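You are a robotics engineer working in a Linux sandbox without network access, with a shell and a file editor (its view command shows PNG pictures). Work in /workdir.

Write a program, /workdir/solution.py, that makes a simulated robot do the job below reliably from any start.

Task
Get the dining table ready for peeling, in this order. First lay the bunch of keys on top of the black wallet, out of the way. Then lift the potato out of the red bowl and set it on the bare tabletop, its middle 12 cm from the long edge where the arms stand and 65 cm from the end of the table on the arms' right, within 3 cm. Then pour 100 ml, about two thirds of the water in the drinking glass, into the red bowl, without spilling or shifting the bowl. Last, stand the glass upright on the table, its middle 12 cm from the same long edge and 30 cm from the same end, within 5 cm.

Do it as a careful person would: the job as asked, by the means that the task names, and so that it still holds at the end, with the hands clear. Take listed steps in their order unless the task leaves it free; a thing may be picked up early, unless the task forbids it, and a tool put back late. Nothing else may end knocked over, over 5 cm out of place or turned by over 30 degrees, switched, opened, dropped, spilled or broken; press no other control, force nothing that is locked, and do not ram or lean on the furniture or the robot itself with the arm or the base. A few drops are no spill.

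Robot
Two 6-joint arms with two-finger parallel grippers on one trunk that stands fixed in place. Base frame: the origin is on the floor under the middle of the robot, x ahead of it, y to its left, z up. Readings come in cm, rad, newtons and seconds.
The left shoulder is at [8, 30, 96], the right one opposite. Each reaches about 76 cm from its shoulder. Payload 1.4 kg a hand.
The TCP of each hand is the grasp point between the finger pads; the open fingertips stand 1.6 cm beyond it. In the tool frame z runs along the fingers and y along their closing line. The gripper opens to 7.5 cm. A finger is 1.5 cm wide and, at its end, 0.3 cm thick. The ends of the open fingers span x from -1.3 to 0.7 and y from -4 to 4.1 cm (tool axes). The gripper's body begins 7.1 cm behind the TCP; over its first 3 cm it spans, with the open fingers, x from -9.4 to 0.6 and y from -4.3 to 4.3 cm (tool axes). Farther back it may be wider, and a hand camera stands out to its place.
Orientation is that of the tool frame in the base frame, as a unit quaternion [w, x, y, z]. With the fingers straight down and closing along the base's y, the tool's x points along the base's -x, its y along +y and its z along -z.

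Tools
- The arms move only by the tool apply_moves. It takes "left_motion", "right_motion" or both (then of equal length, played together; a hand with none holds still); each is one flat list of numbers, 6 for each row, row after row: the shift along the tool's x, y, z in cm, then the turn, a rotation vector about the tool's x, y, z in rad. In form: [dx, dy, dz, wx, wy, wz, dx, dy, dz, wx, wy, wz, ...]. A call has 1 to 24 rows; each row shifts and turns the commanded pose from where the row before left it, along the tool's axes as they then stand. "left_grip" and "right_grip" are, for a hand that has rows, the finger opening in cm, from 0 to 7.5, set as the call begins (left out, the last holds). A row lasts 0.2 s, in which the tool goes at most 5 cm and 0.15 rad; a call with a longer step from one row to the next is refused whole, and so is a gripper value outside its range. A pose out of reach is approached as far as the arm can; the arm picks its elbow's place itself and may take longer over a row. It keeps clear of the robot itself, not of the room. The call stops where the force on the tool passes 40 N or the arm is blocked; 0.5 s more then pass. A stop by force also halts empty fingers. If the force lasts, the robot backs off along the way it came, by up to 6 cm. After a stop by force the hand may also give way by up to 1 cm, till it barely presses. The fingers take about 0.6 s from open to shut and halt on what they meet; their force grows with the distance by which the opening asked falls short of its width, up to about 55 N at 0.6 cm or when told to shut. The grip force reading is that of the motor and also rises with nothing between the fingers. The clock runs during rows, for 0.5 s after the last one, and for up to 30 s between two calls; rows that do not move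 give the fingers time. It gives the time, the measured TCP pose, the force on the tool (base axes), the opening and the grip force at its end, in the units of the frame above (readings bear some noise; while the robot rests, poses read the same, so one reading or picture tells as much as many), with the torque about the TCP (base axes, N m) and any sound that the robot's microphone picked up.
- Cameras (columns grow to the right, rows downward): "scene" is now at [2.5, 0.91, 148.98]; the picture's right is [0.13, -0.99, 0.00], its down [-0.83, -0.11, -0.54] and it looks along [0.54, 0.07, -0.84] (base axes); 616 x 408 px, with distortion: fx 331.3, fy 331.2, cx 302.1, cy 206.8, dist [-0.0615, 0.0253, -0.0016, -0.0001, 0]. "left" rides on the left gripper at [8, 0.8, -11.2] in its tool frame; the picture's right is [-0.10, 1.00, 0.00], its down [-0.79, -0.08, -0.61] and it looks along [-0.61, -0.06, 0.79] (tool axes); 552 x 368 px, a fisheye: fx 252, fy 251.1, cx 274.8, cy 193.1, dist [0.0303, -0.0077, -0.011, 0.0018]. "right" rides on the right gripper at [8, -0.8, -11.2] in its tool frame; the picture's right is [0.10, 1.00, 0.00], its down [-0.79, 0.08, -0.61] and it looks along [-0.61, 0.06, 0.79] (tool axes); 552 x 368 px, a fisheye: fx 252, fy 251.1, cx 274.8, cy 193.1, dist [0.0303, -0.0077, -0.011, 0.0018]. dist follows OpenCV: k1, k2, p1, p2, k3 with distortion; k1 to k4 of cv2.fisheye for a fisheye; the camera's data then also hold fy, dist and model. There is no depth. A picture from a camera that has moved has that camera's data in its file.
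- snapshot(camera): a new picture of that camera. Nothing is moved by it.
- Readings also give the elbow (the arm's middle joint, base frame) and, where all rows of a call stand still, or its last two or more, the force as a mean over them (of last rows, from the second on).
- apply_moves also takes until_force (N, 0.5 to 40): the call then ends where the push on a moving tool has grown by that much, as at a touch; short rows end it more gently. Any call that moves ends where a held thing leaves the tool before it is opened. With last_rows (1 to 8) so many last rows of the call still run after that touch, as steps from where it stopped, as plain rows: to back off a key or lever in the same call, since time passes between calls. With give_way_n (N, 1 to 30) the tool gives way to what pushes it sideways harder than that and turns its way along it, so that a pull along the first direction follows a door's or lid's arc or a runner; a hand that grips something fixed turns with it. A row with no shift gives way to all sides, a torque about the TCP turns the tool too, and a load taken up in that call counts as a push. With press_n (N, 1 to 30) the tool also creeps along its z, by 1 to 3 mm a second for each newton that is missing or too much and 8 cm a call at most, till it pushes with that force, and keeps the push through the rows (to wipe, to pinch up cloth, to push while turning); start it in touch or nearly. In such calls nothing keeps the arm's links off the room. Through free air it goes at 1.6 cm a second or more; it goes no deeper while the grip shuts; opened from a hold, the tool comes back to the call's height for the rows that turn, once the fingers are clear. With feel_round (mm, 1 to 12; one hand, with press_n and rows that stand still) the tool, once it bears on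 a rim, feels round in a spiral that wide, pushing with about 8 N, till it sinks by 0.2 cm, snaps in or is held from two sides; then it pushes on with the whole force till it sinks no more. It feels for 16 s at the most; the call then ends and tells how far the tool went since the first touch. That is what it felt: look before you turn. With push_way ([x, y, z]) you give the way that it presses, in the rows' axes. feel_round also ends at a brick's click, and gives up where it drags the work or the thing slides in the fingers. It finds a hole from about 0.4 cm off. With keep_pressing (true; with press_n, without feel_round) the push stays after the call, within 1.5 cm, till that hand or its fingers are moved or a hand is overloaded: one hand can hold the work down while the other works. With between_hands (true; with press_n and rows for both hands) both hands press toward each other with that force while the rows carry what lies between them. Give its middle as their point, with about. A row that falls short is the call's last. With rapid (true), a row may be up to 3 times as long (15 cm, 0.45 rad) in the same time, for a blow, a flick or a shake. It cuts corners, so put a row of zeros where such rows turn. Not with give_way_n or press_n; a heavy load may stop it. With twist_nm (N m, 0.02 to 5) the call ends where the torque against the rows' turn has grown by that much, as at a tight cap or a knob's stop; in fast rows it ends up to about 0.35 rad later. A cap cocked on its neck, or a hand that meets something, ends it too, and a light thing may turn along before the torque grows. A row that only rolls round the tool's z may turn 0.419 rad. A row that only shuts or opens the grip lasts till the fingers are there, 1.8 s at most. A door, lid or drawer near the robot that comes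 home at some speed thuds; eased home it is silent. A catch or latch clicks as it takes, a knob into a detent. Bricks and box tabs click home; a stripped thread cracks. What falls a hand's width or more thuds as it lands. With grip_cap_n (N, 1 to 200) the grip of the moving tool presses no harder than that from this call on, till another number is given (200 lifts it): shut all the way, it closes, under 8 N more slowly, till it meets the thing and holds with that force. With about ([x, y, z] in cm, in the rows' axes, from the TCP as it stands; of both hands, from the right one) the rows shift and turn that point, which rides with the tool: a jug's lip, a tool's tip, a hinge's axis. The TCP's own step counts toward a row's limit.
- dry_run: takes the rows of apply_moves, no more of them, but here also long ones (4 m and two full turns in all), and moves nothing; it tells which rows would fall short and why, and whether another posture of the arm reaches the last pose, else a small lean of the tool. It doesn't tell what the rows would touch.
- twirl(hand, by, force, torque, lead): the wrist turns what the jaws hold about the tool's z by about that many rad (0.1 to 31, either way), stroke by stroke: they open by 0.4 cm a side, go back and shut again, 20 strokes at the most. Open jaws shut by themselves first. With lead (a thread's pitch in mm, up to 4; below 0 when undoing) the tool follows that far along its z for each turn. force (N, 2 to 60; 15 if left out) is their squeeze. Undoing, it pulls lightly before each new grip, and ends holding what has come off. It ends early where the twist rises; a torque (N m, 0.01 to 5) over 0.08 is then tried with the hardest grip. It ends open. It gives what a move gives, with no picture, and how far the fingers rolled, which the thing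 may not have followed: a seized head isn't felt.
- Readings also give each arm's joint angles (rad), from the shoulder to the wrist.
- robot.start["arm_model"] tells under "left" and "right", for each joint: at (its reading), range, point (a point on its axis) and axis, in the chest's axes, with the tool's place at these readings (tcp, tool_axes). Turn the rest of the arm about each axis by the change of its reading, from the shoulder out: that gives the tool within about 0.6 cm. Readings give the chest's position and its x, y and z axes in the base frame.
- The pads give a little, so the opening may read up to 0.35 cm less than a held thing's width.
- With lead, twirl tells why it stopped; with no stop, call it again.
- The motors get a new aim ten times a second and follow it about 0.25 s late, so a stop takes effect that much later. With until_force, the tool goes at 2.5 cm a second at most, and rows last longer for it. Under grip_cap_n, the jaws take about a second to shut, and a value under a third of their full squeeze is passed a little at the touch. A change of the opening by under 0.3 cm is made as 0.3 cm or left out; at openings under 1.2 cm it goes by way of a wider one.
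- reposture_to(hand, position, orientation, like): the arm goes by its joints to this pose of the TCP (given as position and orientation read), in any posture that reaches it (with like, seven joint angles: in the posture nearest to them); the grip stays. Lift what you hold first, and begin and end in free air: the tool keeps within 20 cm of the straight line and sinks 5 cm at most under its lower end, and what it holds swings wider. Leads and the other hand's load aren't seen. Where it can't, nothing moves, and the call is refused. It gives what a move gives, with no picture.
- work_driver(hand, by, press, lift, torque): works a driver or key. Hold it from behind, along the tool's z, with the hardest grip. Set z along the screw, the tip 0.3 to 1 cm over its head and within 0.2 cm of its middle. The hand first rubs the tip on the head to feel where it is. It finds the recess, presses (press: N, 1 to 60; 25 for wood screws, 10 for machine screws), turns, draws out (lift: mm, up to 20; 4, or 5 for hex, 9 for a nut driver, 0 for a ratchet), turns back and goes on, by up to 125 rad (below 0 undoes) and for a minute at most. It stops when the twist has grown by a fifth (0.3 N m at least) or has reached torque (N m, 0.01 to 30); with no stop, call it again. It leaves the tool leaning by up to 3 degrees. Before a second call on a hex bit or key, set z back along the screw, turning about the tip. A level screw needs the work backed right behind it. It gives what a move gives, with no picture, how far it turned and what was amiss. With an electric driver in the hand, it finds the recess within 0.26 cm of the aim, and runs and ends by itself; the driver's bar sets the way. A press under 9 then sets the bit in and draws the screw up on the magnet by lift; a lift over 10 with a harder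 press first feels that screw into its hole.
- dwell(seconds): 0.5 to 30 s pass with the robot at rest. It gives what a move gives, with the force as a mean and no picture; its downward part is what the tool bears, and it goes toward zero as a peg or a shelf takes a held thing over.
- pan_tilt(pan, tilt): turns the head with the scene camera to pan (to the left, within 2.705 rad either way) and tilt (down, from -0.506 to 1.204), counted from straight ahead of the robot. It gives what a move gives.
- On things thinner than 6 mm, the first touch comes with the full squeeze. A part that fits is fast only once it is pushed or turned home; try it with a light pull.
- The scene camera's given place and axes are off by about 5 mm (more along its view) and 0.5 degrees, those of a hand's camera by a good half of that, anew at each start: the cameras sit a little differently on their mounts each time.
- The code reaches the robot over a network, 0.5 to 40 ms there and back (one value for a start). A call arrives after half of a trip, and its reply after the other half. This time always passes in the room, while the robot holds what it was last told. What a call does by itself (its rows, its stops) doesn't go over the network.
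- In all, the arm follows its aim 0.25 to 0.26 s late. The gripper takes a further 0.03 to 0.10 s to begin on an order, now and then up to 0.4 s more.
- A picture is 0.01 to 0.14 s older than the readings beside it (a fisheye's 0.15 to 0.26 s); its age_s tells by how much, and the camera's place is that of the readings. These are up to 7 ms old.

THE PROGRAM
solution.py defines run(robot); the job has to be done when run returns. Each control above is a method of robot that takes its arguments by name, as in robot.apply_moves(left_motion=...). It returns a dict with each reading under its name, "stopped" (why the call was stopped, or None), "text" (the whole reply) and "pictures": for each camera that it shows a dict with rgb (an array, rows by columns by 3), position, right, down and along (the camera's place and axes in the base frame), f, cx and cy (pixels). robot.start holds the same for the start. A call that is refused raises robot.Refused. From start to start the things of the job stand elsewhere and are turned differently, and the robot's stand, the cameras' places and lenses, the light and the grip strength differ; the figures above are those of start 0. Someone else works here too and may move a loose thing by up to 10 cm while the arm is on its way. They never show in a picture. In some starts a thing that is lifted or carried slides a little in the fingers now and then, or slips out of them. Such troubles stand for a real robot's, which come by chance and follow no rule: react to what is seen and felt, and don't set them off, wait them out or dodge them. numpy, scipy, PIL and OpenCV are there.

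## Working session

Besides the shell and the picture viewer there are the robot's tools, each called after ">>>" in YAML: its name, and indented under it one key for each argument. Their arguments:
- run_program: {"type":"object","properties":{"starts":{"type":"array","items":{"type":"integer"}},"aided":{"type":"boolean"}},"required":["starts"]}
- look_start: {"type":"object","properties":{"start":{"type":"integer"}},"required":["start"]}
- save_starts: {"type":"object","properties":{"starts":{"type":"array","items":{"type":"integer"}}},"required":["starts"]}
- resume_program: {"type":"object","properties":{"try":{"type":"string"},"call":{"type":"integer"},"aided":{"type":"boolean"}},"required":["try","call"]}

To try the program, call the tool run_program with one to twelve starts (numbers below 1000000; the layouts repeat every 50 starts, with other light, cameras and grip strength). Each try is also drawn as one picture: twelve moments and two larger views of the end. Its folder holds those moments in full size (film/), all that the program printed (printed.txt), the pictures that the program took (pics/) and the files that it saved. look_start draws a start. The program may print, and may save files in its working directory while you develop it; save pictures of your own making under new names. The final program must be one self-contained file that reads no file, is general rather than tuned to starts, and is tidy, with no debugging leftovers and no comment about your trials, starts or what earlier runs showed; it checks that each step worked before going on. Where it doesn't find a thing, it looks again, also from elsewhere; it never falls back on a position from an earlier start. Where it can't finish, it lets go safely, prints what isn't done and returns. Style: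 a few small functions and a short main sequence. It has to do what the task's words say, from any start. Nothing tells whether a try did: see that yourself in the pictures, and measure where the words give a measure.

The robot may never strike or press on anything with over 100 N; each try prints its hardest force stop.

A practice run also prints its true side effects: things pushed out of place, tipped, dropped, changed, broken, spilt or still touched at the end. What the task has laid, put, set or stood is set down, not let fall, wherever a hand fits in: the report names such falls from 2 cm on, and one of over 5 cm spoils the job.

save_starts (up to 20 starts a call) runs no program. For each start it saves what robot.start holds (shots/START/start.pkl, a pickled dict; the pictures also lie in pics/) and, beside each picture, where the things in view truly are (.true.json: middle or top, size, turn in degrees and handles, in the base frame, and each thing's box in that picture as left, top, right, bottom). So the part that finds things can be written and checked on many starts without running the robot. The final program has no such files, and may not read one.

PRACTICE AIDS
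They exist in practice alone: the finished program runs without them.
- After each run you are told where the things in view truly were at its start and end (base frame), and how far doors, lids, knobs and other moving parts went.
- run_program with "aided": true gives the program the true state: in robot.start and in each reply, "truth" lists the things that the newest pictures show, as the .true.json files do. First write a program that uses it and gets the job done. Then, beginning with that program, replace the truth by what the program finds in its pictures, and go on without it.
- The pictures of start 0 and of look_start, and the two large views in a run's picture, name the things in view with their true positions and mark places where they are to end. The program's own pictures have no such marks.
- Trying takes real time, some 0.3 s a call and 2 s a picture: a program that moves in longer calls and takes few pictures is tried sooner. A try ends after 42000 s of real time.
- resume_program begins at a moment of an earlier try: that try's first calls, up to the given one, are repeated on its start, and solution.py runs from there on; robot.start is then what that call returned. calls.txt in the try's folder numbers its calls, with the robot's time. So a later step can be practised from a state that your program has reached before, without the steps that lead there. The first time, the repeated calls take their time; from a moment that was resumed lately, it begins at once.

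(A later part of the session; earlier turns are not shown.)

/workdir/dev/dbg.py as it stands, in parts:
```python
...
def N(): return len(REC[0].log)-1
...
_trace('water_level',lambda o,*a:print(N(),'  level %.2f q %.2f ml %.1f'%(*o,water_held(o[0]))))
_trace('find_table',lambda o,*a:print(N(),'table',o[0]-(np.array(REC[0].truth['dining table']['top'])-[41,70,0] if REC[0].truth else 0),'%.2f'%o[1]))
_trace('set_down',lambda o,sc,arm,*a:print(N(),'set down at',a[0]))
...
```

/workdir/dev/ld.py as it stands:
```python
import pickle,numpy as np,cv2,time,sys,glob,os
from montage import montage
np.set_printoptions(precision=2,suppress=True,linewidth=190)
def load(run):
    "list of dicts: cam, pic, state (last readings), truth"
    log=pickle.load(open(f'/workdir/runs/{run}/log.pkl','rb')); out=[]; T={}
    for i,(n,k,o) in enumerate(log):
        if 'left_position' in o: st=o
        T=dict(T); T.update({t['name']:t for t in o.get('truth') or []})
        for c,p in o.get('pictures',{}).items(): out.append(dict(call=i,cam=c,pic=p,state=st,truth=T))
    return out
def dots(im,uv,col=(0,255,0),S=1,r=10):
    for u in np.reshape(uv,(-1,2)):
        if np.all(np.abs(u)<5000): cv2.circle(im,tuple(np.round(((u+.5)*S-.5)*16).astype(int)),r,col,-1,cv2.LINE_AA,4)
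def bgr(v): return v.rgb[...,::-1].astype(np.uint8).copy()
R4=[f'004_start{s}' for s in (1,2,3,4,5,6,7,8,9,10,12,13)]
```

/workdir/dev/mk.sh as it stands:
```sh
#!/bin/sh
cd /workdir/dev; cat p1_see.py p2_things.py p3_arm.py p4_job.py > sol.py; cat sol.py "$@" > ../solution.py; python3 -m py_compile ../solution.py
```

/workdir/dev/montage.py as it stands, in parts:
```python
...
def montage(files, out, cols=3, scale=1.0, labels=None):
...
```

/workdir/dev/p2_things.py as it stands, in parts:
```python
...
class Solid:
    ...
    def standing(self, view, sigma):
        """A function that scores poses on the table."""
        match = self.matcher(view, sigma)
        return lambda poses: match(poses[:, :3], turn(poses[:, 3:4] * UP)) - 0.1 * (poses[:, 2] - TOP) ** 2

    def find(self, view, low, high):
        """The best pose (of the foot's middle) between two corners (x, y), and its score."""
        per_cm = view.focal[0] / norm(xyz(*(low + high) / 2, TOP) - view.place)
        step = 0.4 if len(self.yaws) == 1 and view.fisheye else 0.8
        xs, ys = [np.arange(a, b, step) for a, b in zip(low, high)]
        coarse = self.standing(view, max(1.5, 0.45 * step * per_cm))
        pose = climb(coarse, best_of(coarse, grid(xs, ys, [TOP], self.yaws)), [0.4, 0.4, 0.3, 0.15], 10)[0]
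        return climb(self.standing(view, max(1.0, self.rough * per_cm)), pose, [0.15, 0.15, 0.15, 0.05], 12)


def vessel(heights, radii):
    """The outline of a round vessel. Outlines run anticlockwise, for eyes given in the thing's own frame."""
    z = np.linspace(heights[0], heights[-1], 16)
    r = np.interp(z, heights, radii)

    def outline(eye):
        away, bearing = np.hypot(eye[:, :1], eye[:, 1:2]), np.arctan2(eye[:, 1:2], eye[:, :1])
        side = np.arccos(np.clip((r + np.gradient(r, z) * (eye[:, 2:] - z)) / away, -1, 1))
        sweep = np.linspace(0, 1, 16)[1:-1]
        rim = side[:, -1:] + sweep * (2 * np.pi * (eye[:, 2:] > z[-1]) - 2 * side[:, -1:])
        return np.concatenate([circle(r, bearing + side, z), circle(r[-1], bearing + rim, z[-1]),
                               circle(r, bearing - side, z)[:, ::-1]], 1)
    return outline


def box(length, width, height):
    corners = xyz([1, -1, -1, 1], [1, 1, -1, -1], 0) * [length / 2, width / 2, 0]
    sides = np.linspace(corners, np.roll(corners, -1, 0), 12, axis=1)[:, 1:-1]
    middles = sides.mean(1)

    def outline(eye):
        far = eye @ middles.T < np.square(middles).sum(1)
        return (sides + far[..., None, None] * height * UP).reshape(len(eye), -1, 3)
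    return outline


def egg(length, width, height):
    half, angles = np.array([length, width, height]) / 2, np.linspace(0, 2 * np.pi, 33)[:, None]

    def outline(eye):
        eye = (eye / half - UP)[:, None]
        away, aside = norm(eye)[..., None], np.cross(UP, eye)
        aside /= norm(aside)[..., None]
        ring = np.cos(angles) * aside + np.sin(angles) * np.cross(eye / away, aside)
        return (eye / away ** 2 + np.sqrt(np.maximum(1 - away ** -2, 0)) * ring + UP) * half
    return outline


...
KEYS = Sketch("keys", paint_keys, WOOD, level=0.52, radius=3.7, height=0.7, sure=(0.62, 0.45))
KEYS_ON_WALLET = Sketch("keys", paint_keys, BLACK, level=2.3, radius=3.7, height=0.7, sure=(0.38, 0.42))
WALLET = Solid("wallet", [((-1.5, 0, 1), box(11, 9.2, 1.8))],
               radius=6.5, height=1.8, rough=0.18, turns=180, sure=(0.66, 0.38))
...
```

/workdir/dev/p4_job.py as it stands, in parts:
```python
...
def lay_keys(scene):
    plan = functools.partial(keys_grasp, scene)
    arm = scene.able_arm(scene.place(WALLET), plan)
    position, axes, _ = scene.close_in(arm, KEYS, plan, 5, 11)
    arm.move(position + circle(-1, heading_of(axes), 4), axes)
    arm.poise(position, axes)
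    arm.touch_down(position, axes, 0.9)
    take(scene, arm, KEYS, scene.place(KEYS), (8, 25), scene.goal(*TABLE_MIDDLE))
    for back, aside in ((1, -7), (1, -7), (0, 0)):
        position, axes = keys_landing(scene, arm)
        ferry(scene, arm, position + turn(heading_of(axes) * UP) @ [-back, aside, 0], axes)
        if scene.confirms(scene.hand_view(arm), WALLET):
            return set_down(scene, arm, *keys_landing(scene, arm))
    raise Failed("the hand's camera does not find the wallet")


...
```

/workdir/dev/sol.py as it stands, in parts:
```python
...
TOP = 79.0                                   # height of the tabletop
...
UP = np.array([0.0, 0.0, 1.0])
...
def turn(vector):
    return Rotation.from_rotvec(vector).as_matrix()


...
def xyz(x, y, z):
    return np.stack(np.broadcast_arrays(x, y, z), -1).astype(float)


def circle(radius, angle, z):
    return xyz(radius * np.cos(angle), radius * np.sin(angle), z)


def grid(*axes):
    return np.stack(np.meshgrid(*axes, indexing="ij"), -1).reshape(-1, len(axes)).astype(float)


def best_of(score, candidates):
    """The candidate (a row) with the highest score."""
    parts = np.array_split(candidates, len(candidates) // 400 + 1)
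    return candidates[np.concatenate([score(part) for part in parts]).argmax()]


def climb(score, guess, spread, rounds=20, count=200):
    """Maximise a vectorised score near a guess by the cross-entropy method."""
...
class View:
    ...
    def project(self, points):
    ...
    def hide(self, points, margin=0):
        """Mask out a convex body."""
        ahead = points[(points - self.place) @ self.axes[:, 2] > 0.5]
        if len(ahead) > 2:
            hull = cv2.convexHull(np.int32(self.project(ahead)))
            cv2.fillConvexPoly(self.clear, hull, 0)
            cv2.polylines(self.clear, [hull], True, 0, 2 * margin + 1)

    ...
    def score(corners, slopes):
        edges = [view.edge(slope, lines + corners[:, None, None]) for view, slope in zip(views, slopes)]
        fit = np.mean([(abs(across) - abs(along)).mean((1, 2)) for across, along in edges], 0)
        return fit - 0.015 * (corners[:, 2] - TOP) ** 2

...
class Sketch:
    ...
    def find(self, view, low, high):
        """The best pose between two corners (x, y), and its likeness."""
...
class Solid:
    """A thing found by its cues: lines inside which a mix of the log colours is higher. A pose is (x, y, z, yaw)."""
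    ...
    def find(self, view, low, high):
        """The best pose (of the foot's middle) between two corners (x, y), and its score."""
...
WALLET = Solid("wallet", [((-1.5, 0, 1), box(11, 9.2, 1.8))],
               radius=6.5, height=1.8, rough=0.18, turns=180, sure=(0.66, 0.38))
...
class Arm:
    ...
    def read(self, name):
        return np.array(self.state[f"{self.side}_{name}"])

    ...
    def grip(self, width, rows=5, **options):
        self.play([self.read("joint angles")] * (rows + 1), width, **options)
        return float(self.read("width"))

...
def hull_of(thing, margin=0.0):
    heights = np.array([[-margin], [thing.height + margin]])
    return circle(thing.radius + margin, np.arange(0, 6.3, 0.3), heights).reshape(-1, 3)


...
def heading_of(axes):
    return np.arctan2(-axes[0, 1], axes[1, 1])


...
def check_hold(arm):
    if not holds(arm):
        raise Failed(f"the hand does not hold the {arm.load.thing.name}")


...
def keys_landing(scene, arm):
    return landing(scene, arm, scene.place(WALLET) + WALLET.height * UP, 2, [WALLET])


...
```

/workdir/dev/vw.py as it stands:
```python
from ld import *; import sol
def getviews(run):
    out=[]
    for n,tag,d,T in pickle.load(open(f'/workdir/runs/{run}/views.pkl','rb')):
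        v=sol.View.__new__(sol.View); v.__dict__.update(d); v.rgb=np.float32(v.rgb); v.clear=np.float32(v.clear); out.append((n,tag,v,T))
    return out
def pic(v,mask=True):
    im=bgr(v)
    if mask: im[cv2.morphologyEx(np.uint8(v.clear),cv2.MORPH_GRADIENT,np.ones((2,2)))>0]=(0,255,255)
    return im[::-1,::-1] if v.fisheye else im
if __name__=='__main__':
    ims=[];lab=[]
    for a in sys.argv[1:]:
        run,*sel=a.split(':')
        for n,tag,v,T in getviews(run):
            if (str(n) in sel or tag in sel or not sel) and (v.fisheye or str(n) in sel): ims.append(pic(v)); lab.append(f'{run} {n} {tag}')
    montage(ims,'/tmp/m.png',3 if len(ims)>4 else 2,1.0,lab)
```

```bash
cd /workdir/dev; cat > w1.py <<'E'
from vw import *
import glob,itertools
from sol import *
from multiprocessing import Pool
D=[]
for d in sorted(glob.glob('/workdir/runs/040*')):
    for n,t,v,T in getviews(d.split('/')[-1]):
        if t=='wallet' and v.fisheye: D.append((v,T['wallet']))
def box2(length,width,lo,hi):
    corners = xyz([1, -1, -1, 1], [1, 1, -1, -1], 0) * [length / 2, width / 2, 0]
    sides = np.linspace(corners, np.roll(corners, -1, 0), 12, axis=1)[:, 1:-1]
    middles = sides.mean(1)
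    def outline(eye):
        far = eye @ middles.T < np.square(middles).sum(1)
        return (sides + (lo+far[..., None, None] * (hi-lo)) * UP).reshape(len(eye), -1, 3)
    return outline
def f(p):
    W=Solid("wallet", [((-1.5, 0, 1), box2(*p))],radius=6.5, height=1.8, rough=0.18, turns=180, sure=(0.66, 0.38))
    E=[]
    for v,t in D:
        c=np.array(t['centre'][:2]); q,s=W.find(v,c-8,c+8)
        E.append(np.r_[q[:2]-c,q[2]-79,abs((np.degrees(q[3])-t['yaw']+90)%180-90)>45,s])
    E=np.array(E); return p,E.mean(0).round(2),E.std(0).round(2),E[:,-1].min().round(2)
with Pool(6) as P:
    for r in P.map(f,[(11,9.2,0,1.8),(11,9.2,.3,1.8),(11,9,.3,1.8),(10.8,8.8,0,1.8),(10.6,8.6,0,1.8),(10.8,8.8,.2,1.7),(11,8.6,0,1.8),(11,9,.5,1.6),(10.4,8.4,0,1.8),(11,9,.2,1.5),(10.8,8.8,0,1.5),(10.6,8.6,0,2.0)]): print(*r)
E
OMP_NUM_THREADS=1 python w1.py
```

```text
(11, 9.2, 0, 1.8) [ 0.69  0.79 -0.27  0.31  0.7 ] [0.28 0.59 0.16 0.46 0.07] 0.6
(11, 9.2, 0.3, 1.8) [ 0.19  0.6  -0.23  0.38  0.71] [0.26 0.6  0.15 0.49 0.07] 0.6
(11, 9, 0.3, 1.8) [ 0.11  0.62 -0.21  0.38  0.71] [0.22 0.66 0.17 0.49 0.08] 0.6
(10.8, 8.8, 0, 1.8) [ 0.32  0.6  -0.19  0.23  0.72] [0.25 0.58 0.13 0.42 0.07] 0.6
(10.6, 8.6, 0, 1.8) [ 0.19  0.65 -0.15  0.31  0.72] [0.39 0.73 0.16 0.46 0.07] 0.62
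(10.8, 8.8, 0.2, 1.7) [ 0.02  0.54 -0.08  0.31  0.73] [0.4  0.76 0.15 0.46 0.06] 0.64
(11, 8.6, 0, 1.8) [ 0.26  0.51 -0.15  0.23  0.72] [0.22 0.68 0.18 0.42 0.07] 0.59
(11, 9, 0.5, 1.6) [-0.33  0.43 -0.02  0.38  0.73] [0.33 0.74 0.14 0.49 0.06] 0.64
(10.4, 8.4, 0, 1.8) [ 0.    0.6  -0.09  0.31  0.72] [0.39 0.79 0.17 0.46 0.06] 0.62
(11, 9, 0.2, 1.5) [0.03 0.64 0.   0.38 0.73] [0.41 0.84 0.18 0.49 0.06] 0.65
(10.8, 8.8, 0, 1.5) [0.11 0.66 0.07 0.38 0.72] [0.4  0.8  0.18 0.49 0.07] 0.6
(10.6, 8.6, 0, 2.0) [ 0.31  0.51 -0.22  0.23  0.7 ] [0.21 0.56 0.12 0.42 0.07] 0.59
```

```bash
cd /workdir/dev; python - <<'E'
s=open('p2_things.py').read()
old=s[s.index("        coarse = self.standing(view, max(1.5, 0.45 * step * per_cm))"):s.index("def vessel")]
new='''        coarse, fine = [self.standing(view, sigma)
                        for sigma in (max(1.5, 0.45 * step * per_cm), max(1.0, self.rough * per_cm))]
        fits = []
        for yaws in np.split(self.yaws, range(4, len(self.yaws), 4)):
            pose = climb(coarse, best_of(coarse, grid(xs, ys, [TOP], yaws)), [0.4, 0.4, 0.3, 0.15], 10)[0]
            fits.append(climb(fine, pose, [0.15, 0.15, 0.15, 0.05], 12))
        return max(fits, key=lambda fit: fit[1])


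'''
s=s.replace(old,new)
s=s.replace('''"""The best pose (of the foot's middle) between two corners (x, y), and its score."""''','''"""The best pose (of the foot's middle) between two corners (x, y), and its score; by quarter turns."""''')
open('p2_things.py','w').write(s)
E
./mk.sh dbg.py; OMP_NUM_THREADS=1 python w1.py; cat g5.py | head -50
```

```text
(11, 9.2, 0, 1.8) [ 0.57  0.58 -0.22  0.15  0.72] [0.24 0.5  0.12 0.36 0.06] 0.6
(11, 9.2, 0.3, 1.8) [ 0.2   0.47 -0.21  0.23  0.72] [0.34 0.59 0.13 0.42 0.06] 0.61
(11, 9, 0.3, 1.8) [ 0.11  0.47 -0.19  0.23  0.73] [0.42 0.69 0.15 0.42 0.06] 0.62
(10.8, 8.8, 0, 1.8) [ 0.36  0.62 -0.18  0.23  0.72] [0.4  0.67 0.13 0.42 0.06] 0.61
(10.6, 8.6, 0, 1.8) [ 0.15  0.53 -0.11  0.23  0.72] [0.37 0.66 0.13 0.42 0.06] 0.62
(10.8, 8.8, 0.2, 1.7) [-0.03  0.41 -0.03  0.23  0.73] [0.38 0.7  0.14 0.42 0.06] 0.64
(11, 8.6, 0, 1.8) [ 0.33  0.56 -0.16  0.23  0.72] [0.37 0.74 0.15 0.42 0.07] 0.6
(11, 9, 0.5, 1.6) [-0.34  0.33 -0.02  0.31  0.73] [0.33 0.72 0.13 0.46 0.06] 0.64
(10.4, 8.4, 0, 1.8) [-0.04  0.48 -0.05  0.23  0.72] [0.38 0.73 0.15 0.42 0.06] 0.62
(11, 9, 0.2, 1.5) [-0.01  0.5   0.03  0.31  0.73] [0.42 0.77 0.15 0.46 0.06] 0.65
(10.8, 8.8, 0, 1.5) [0.08 0.56 0.09 0.31 0.73] [0.4  0.78 0.17 0.46 0.06] 0.65
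(10.6, 8.6, 0, 2.0) [ 0.26  0.42 -0.22  0.15  0.71] [0.18 0.53 0.12 0.36 0.07] 0.59
from vw import *
from sol import *
import glob
np.set_printoptions(precision=2,suppress=True,linewidth=170)
R=[]
for a in ('030','031','036','037','038'):
  for d in sorted(glob.glob(f'/workdir/runs/{a}*')):
    run=d.split('/')[-1]
    for n,tag,v,T in getviews(run):
        if tag=='wallet' and v.fisheye and v.place[2]<92:
            t=T['wallet']; c=np.r_[t['centre'][:2],79.]; per=v.focal[0]/norm(c-v.place); p=np.r_[c,np.radians(t['yaw'])]
            for sg in (max(1.5,.3*per),max(1,.18*per)): p,q=climb(WALLET.standing(v,sg),p,[.4,.4,.2,.05],7,80)
            R.append((q,run,n,v,c,t))
R.sort(key=lambda x:x[0]); print([round(r[0],2) for r in R]); ims=[];lab=[]
for q,run,n,v,c,t in R[:5]+R[-1:]:
    im=pic(v)[::-1,::-1].copy(); A=turn(np.radians(t['yaw'])*UP); dots(im,v.project(c+WALLET.cues[0][1]((A.T@(v.place-c))[None])[0]@A.T),r=16)
    ims.append(im[::-1,::-1].copy()); lab.append(f'{run} {n} {q:.2f} {v.place-c}')
montage(ims,'/tmp/m.png',3,1.0,lab)
```

```bash
cd /workdir/dev; cat > w2.py <<'E'
from vw import *
import glob
from sol import *
ims=[];lab=[]
for d in sorted(glob.glob('/workdir/runs/040*')):
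    for n,t,v,T in getviews(d.split('/')[-1]):
        if t=='wallet' and v.fisheye:
            t=T['wallet']; c=np.array(t['centre'][:2]); p,q=WALLET.find(v,c-8,c+8)
            im=pic(v)[::-1,::-1].copy(); A=turn(p[3]*UP); dots(im,v.project(p[:3]+WALLET.cues[0][1]((A.T@(v.place-p[:3]))[None])[0]@A.T),r=16)
            ims.append(im[::-1,::-1].copy()[130:]); lab.append(f'{d[-8:]} {n} {q:.2f} {(p[:2]-c).round(1)}')
montage(ims[:12],'/tmp/m.png',3,1.0,lab)
E
python w2.py
```

```text
(no output)
```

View /tmp/m.png

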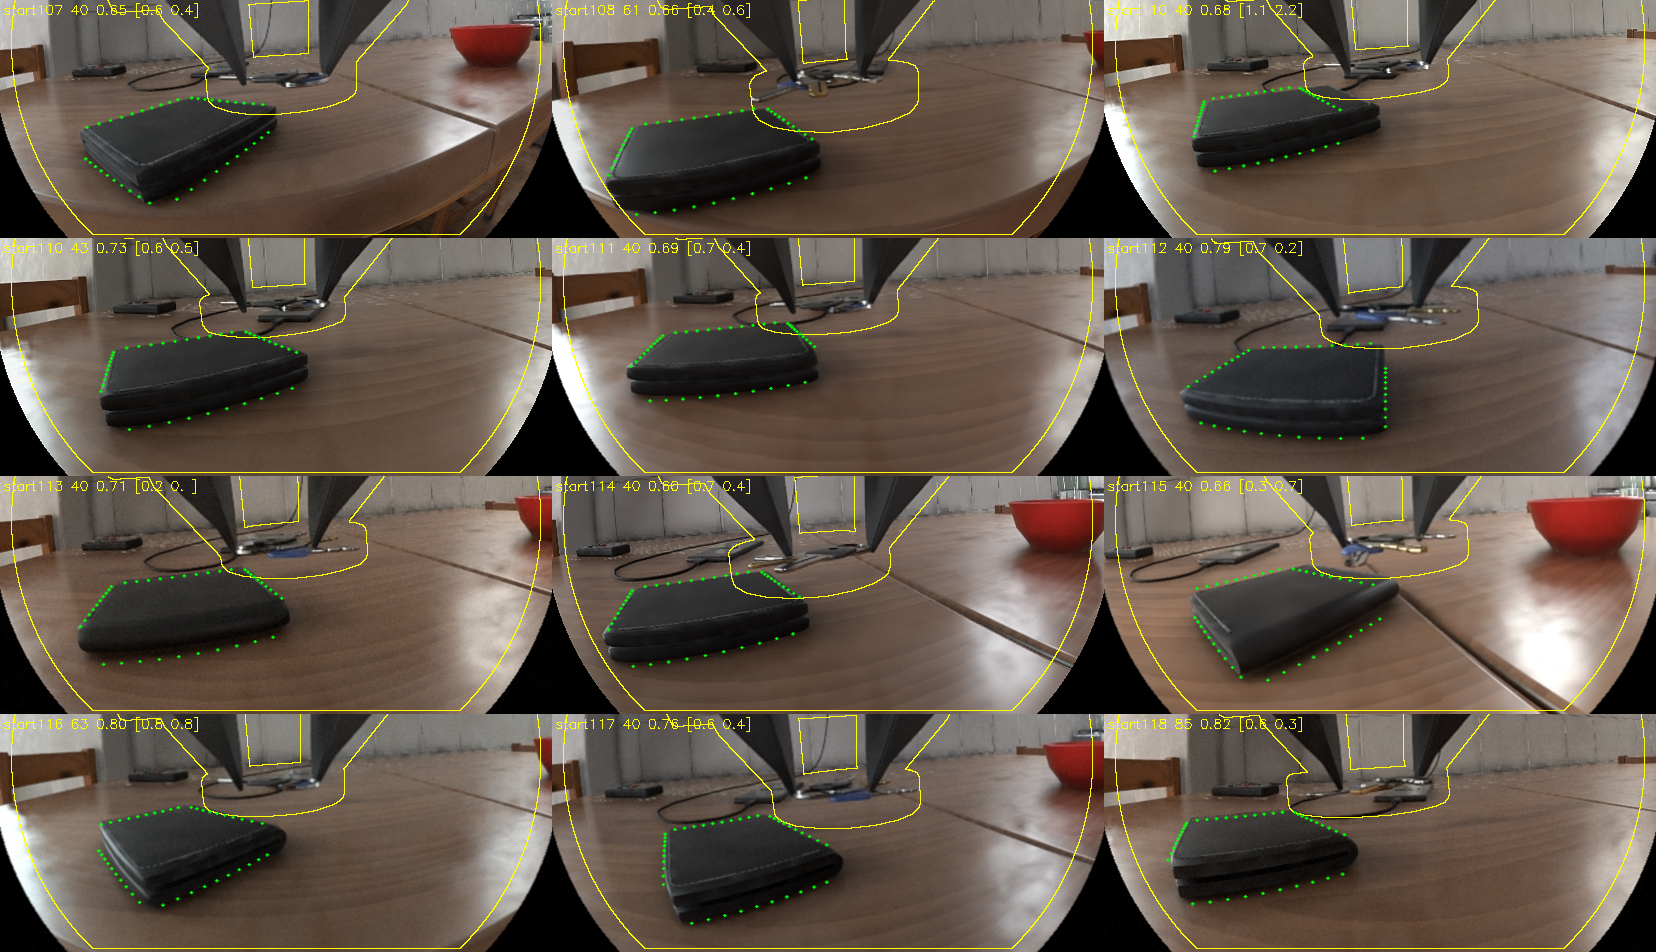

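```bash
cd /workdir/dev; cat > w3.py <<'E'
from vw import *
import glob,itertools,copy
from sol import *
from multiprocessing import Pool
np.set_printoptions(precision=2,suppress=True,linewidth=170)
D=[];H=[]
for a in ('031','039','040'):
  for d in sorted(glob.glob(f'/workdir/runs/{a}*')):
    V=getviews(d.split('/')[-1])
    for n,t,v,T in V:
        if t=='wallet' and v.fisheye and a=='040': D.append((v,T))
    hs=[(v,T) for n,t,v,T in V if t=='bowl' and not v.fisheye]
    if hs: H+= [hs[0],hs[-1]] if a!='031' else [hs[0]]
def box3(length, width, lo,height,n,m):
    corners = xyz([1, -1, -1, 1], [1, 1, -1, -1], 0) * [length / 2, width / 2, 0]+lo*UP
    ends = np.roll(corners, -1, 0)
    middles = (corners + ends) / 2*[1,1,0]
    def outline(eye):
        raised = (eye @ middles.T < np.square(middles).sum(1))[..., None] * (height-lo) * UP
        sides = np.linspace(corners + raised, ends + raised, n, endpoint=False, axis=2)
        posts = np.linspace(ends + raised, ends + np.roll(raised, -1, 1), m, endpoint=False, axis=2)
        return np.concatenate([sides, posts], 2).reshape(len(eye), -1, 3)
    return outline
def f(p):
    W=Solid("wallet", [((-1.5, 0, 1), box3(*p) if p else WALLET.cues[0][1])],radius=6.5, height=1.8, rough=0.18, turns=180, sure=(0.66, 0.38))
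    out=[p]
    for S in (D,H):
        E=[]
        for v,T in S:
            t=T['wallet']; c=np.array(t['centre'][:2]); q,s=W.find(v,c-8,c+8)
            u=copy.deepcopy(v); u.hide(np.r_[c,79]+hull_of(WALLET,.8),2); k=np.array(T['dining table']['top'][:2])-[41,70]
            lo,hi=(np.maximum(c-20,k+1),np.minimum(c+20,[82,200])) if v.fisheye else (k+1,np.array([82,k[1]+139]))
            E.append(np.r_[q[:2]-c,q[2]-79,abs((np.degrees(q[3])-t['yaw']+90)%180-90)>45,s,W.find(u,lo,hi)[1]])
        E=np.array(E); out+=['\n   ',E.mean(0),E.std(0)[:2],'min %.2f false %.2f'%(E[:,-2].min(),E[:,-1].max())]
    return out
with Pool(6) as P:
    for r in P.map(f,[None,(11,9.2,0,1.8,8,3),(10.6,8.8,0,1.8,8,3),(10.6,8.8,0.2,1.8,8,3),(10.4,8.6,0,1.8,8,3),(10.6,8.8,0,1.8,10,2)],1): print(*r)
E
time OMP_NUM_THREADS=1 python w3.py
```

```text
None 
    [ 0.57  0.58 -0.22  0.15  0.72  0.25] [0.24 0.5 ] min 0.60 false 0.50 
    [ 0.18  0.24 -0.02  0.    0.86  0.55] [0.38 0.46] min 0.82 false 0.67
(11, 9.2, 0, 1.8, 8, 3) 
    [ 0.64  0.33 -0.2   0.    0.62  0.2 ] [0.18 0.23] min 0.55 false 0.36 
    [ 0.22  0.29 -0.04  0.    0.73  0.43] [0.38 0.45] min 0.69 false 0.60
(10.6, 8.8, 0, 1.8, 8, 3) 
    [ 0.16  0.15 -0.05  0.    0.63  0.19] [0.18 0.21] min 0.55 false 0.37 
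    [ 0.18  0.25 -0.    0.    0.74  0.48] [0.38 0.45] min 0.69 false 0.60
(10.6, 8.8, 0.2, 1.8, 8, 3) 
    [-0.01  0.16 -0.06  0.08  0.63  0.19] [0.2  0.17] min 0.56 false 0.38 
    [0.11 0.21 0.   0.   0.74 0.49] [0.38 0.45] min 0.69 false 0.59
(10.4, 8.6, 0, 1.8, 8, 3) 
    [-0.08  0.09  0.01  0.    0.63  0.2 ] [0.19 0.21] min 0.54 false 0.37 
    [0.16 0.22 0.01 0.   0.74 0.49] [0.4  0.45] min 0.68 false 0.60
(10.6, 8.8, 0, 1.8, 10, 2) 
    [ 0.22  0.38 -0.11  0.15  0.67  0.22] [0.2  0.42] min 0.58 false 0.43 
    [ 0.17  0.25 -0.    0.    0.79  0.5 ] [0.39 0.46] min 0.73 false 0.63
real	1m2.308s
user	2m1.125s
sys	0m0.613s
```

```bash
cd /workdir/dev; python - <<'E'
s=open('p2_things.py').read()
old=s[s.index("        coarse, fine = [self.standing(view, sigma)"):s.index("def vessel")]
new='''        coarse = self.standing(view, max(1.5, 0.45 * step * per_cm))
        pose = climb(coarse, best_of(coarse, grid(xs, ys, [TOP], self.yaws)), [0.4, 0.4, 0.3, 0.15], 10)[0]
        return climb(self.standing(view, max(1.0, self.rough * per_cm)), pose, [0.15, 0.15, 0.15, 0.05], 12)


'''
s=s.replace(old,new).replace("and its score; by quarter turns.","and its score.")
old=s[s.index("def box("):s.index("def egg(")]
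new='''def box(length, width, height):
    """The outline of a box: the foot of its near sides, the top of its far sides, and the edges between them."""
    starts = xyz([1, -1, -1, 1], [1, 1, -1, -1], 0) * [length / 2, width / 2, 0]
    ends = np.roll(starts, -1, 0)
    middles = (starts + ends) / 2

    def outline(eye):
        raised = (eye @ middles.T < np.square(middles).sum(1))[..., None] * height * UP
        sides = np.linspace(starts + raised, ends + raised, 8, endpoint=False, axis=2)
        posts = np.linspace(ends + raised, ends + np.roll(raised, -1, 1), 3, endpoint=False, axis=2)
        return np.concatenate([sides, posts], 2).reshape(len(eye), -1, 3)
    return outline


'''
s=s.replace(old,new).replace("box(11, 9.2, 1.8)","box(10.6, 8.8, 1.8)").replace("sure=(0.66, 0.38)","sure=(0.63, 0.43)")
open('p2_things.py','w').write(s)
s=open('p4_job.py').read()
s=s.replace('''    for back, aside in ((1, -7), (1, -7), (0, 0)):''','''    for aside in (-7, -7, 7):''').replace("@ [-back, aside, 0], axes)","@ [-1, aside, 0], axes)")
open('p4_job.py','w').write(s)
E
./mk.sh dbg.py; sed -i 's/P.map(f,\[None,.*\],1)/P.map(f,[None],1)/' w3.py; OMP_NUM_THREADS=1 python w3.py; cat x3.py x4.py
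```

```text
None 
    [ 0.12  0.29 -0.09  0.23  0.61  0.18] [0.21 0.33] min 0.49 false 0.31 
    [ 0.18  0.25 -0.    0.    0.74  0.47] [0.38 0.45] min 0.69 false 0.56

# dev only: shift the believed place of each thing once, as if it had been moved after the head's look
_survey=Scene.survey; SHIFTED=set()
def survey(s,needed):
    lost=_survey(s,needed); rng=np.random.default_rng(int(1000*abs(s.poses[KEYS][0]))%9973)
    def shift(*things):
        if things[0] in SHIFTED: return
        SHIFTED.add(things[0])
        for _ in range(200):
            d=circle(rng.uniform(7,10),rng.uniform(0,6.3),0)[:2]; p=s.poses[things[0]][:2]+d
            if s.corner[0]+4<p[0]<72 and all(norm(p-q[:2])>t.radius+things[0].radius+1 for t,q in s.poses.items() if t not in things): break
        for t in things: s.poses[t]=s.poses[t]+np.r_[d,0,0]
        print(N(),'SHIFT',things[0].name,d)
    if not keys_are_laid(s): shift(KEYS); shift(WALLET)
    elif not potato_is_set(s): shift(BOWL,POTATO)
    elif not water_is_poured(s): shift(GLASS); SHIFTED.discard(BOWL) if 'b2' not in SHIFTED else 0; SHIFTED.add('b2'); shift(BOWL)
    return lost
Scene.survey=survey

# dev only: the head never finds the glass, nor at first the keys or the wallet
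_find=Scene.find; COUNT=[0]
def find(s,view,thing,*a,**k):
    if not view.fisheye and (thing is GLASS or thing in (KEYS,WALLET) and N()<200 and not s.left.sightings[4:]): return False
    return _find(s,view,thing,*a,**k)
Scene.find=find
```

```bash
cd /workdir/dev; python - <<'E'
s=open('p2_things.py').read()
old=s[s.index("        coarse = self.standing(view, max(1.5, 0.45 * step * per_cm))"):s.index("def vessel")]
new='''        coarse = self.standing(view, max(1.5, 0.45 * step * per_cm))
        fine, fits = self.standing(view, max(1.0, self.rough * per_cm)), []
        for quarter_turn in np.split(self.yaws, range(4, len(self.yaws), 4)):
            pose = climb(coarse, best_of(coarse, grid(xs, ys, [TOP], quarter_turn)), [0.4, 0.4, 0.3, 0.15], 10)[0]
            fits.append(climb(fine, pose, [0.15, 0.15, 0.15, 0.05], 12))
        return max(fits, key=lambda fit: fit[1])


'''
s=s.replace(old,new)
open('p2_things.py','w').write(s)
E
cat > x5.py <<'E'

# dev only: drop the keys once near the wallet's edge, and stop when they are laid
_ferry=ferry; DROPPED=[]
def ferry(scene,arm,position,axes):
    if arm.load.thing is KEYS and not DROPPED:
        DROPPED.append(1); rng=np.random.default_rng(int(1e4*abs(position[0]))%9973); d=rng.uniform(3.5,9)
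        position=keys_landing(scene,arm)[0]+circle(d,heading_of(axes)-np.pi/2+rng.uniform(-.7,.5),0)
        _ferry(scene,arm,position,axes); arm.grip(7.5); print(N(),'DROP %.1f'%d,*[(t['name'],t['centre'],t['tilt']) for t in arm.state['truth'] if t['name'] in ('wallet','bunch of keys')])
        arm.grip(0); check_hold(arm)
    _ferry(scene,arm,position,axes)
STEPS=STEPS[:1]
E
./mk.sh dbg.py x5.py
```

```text
(no output)
```

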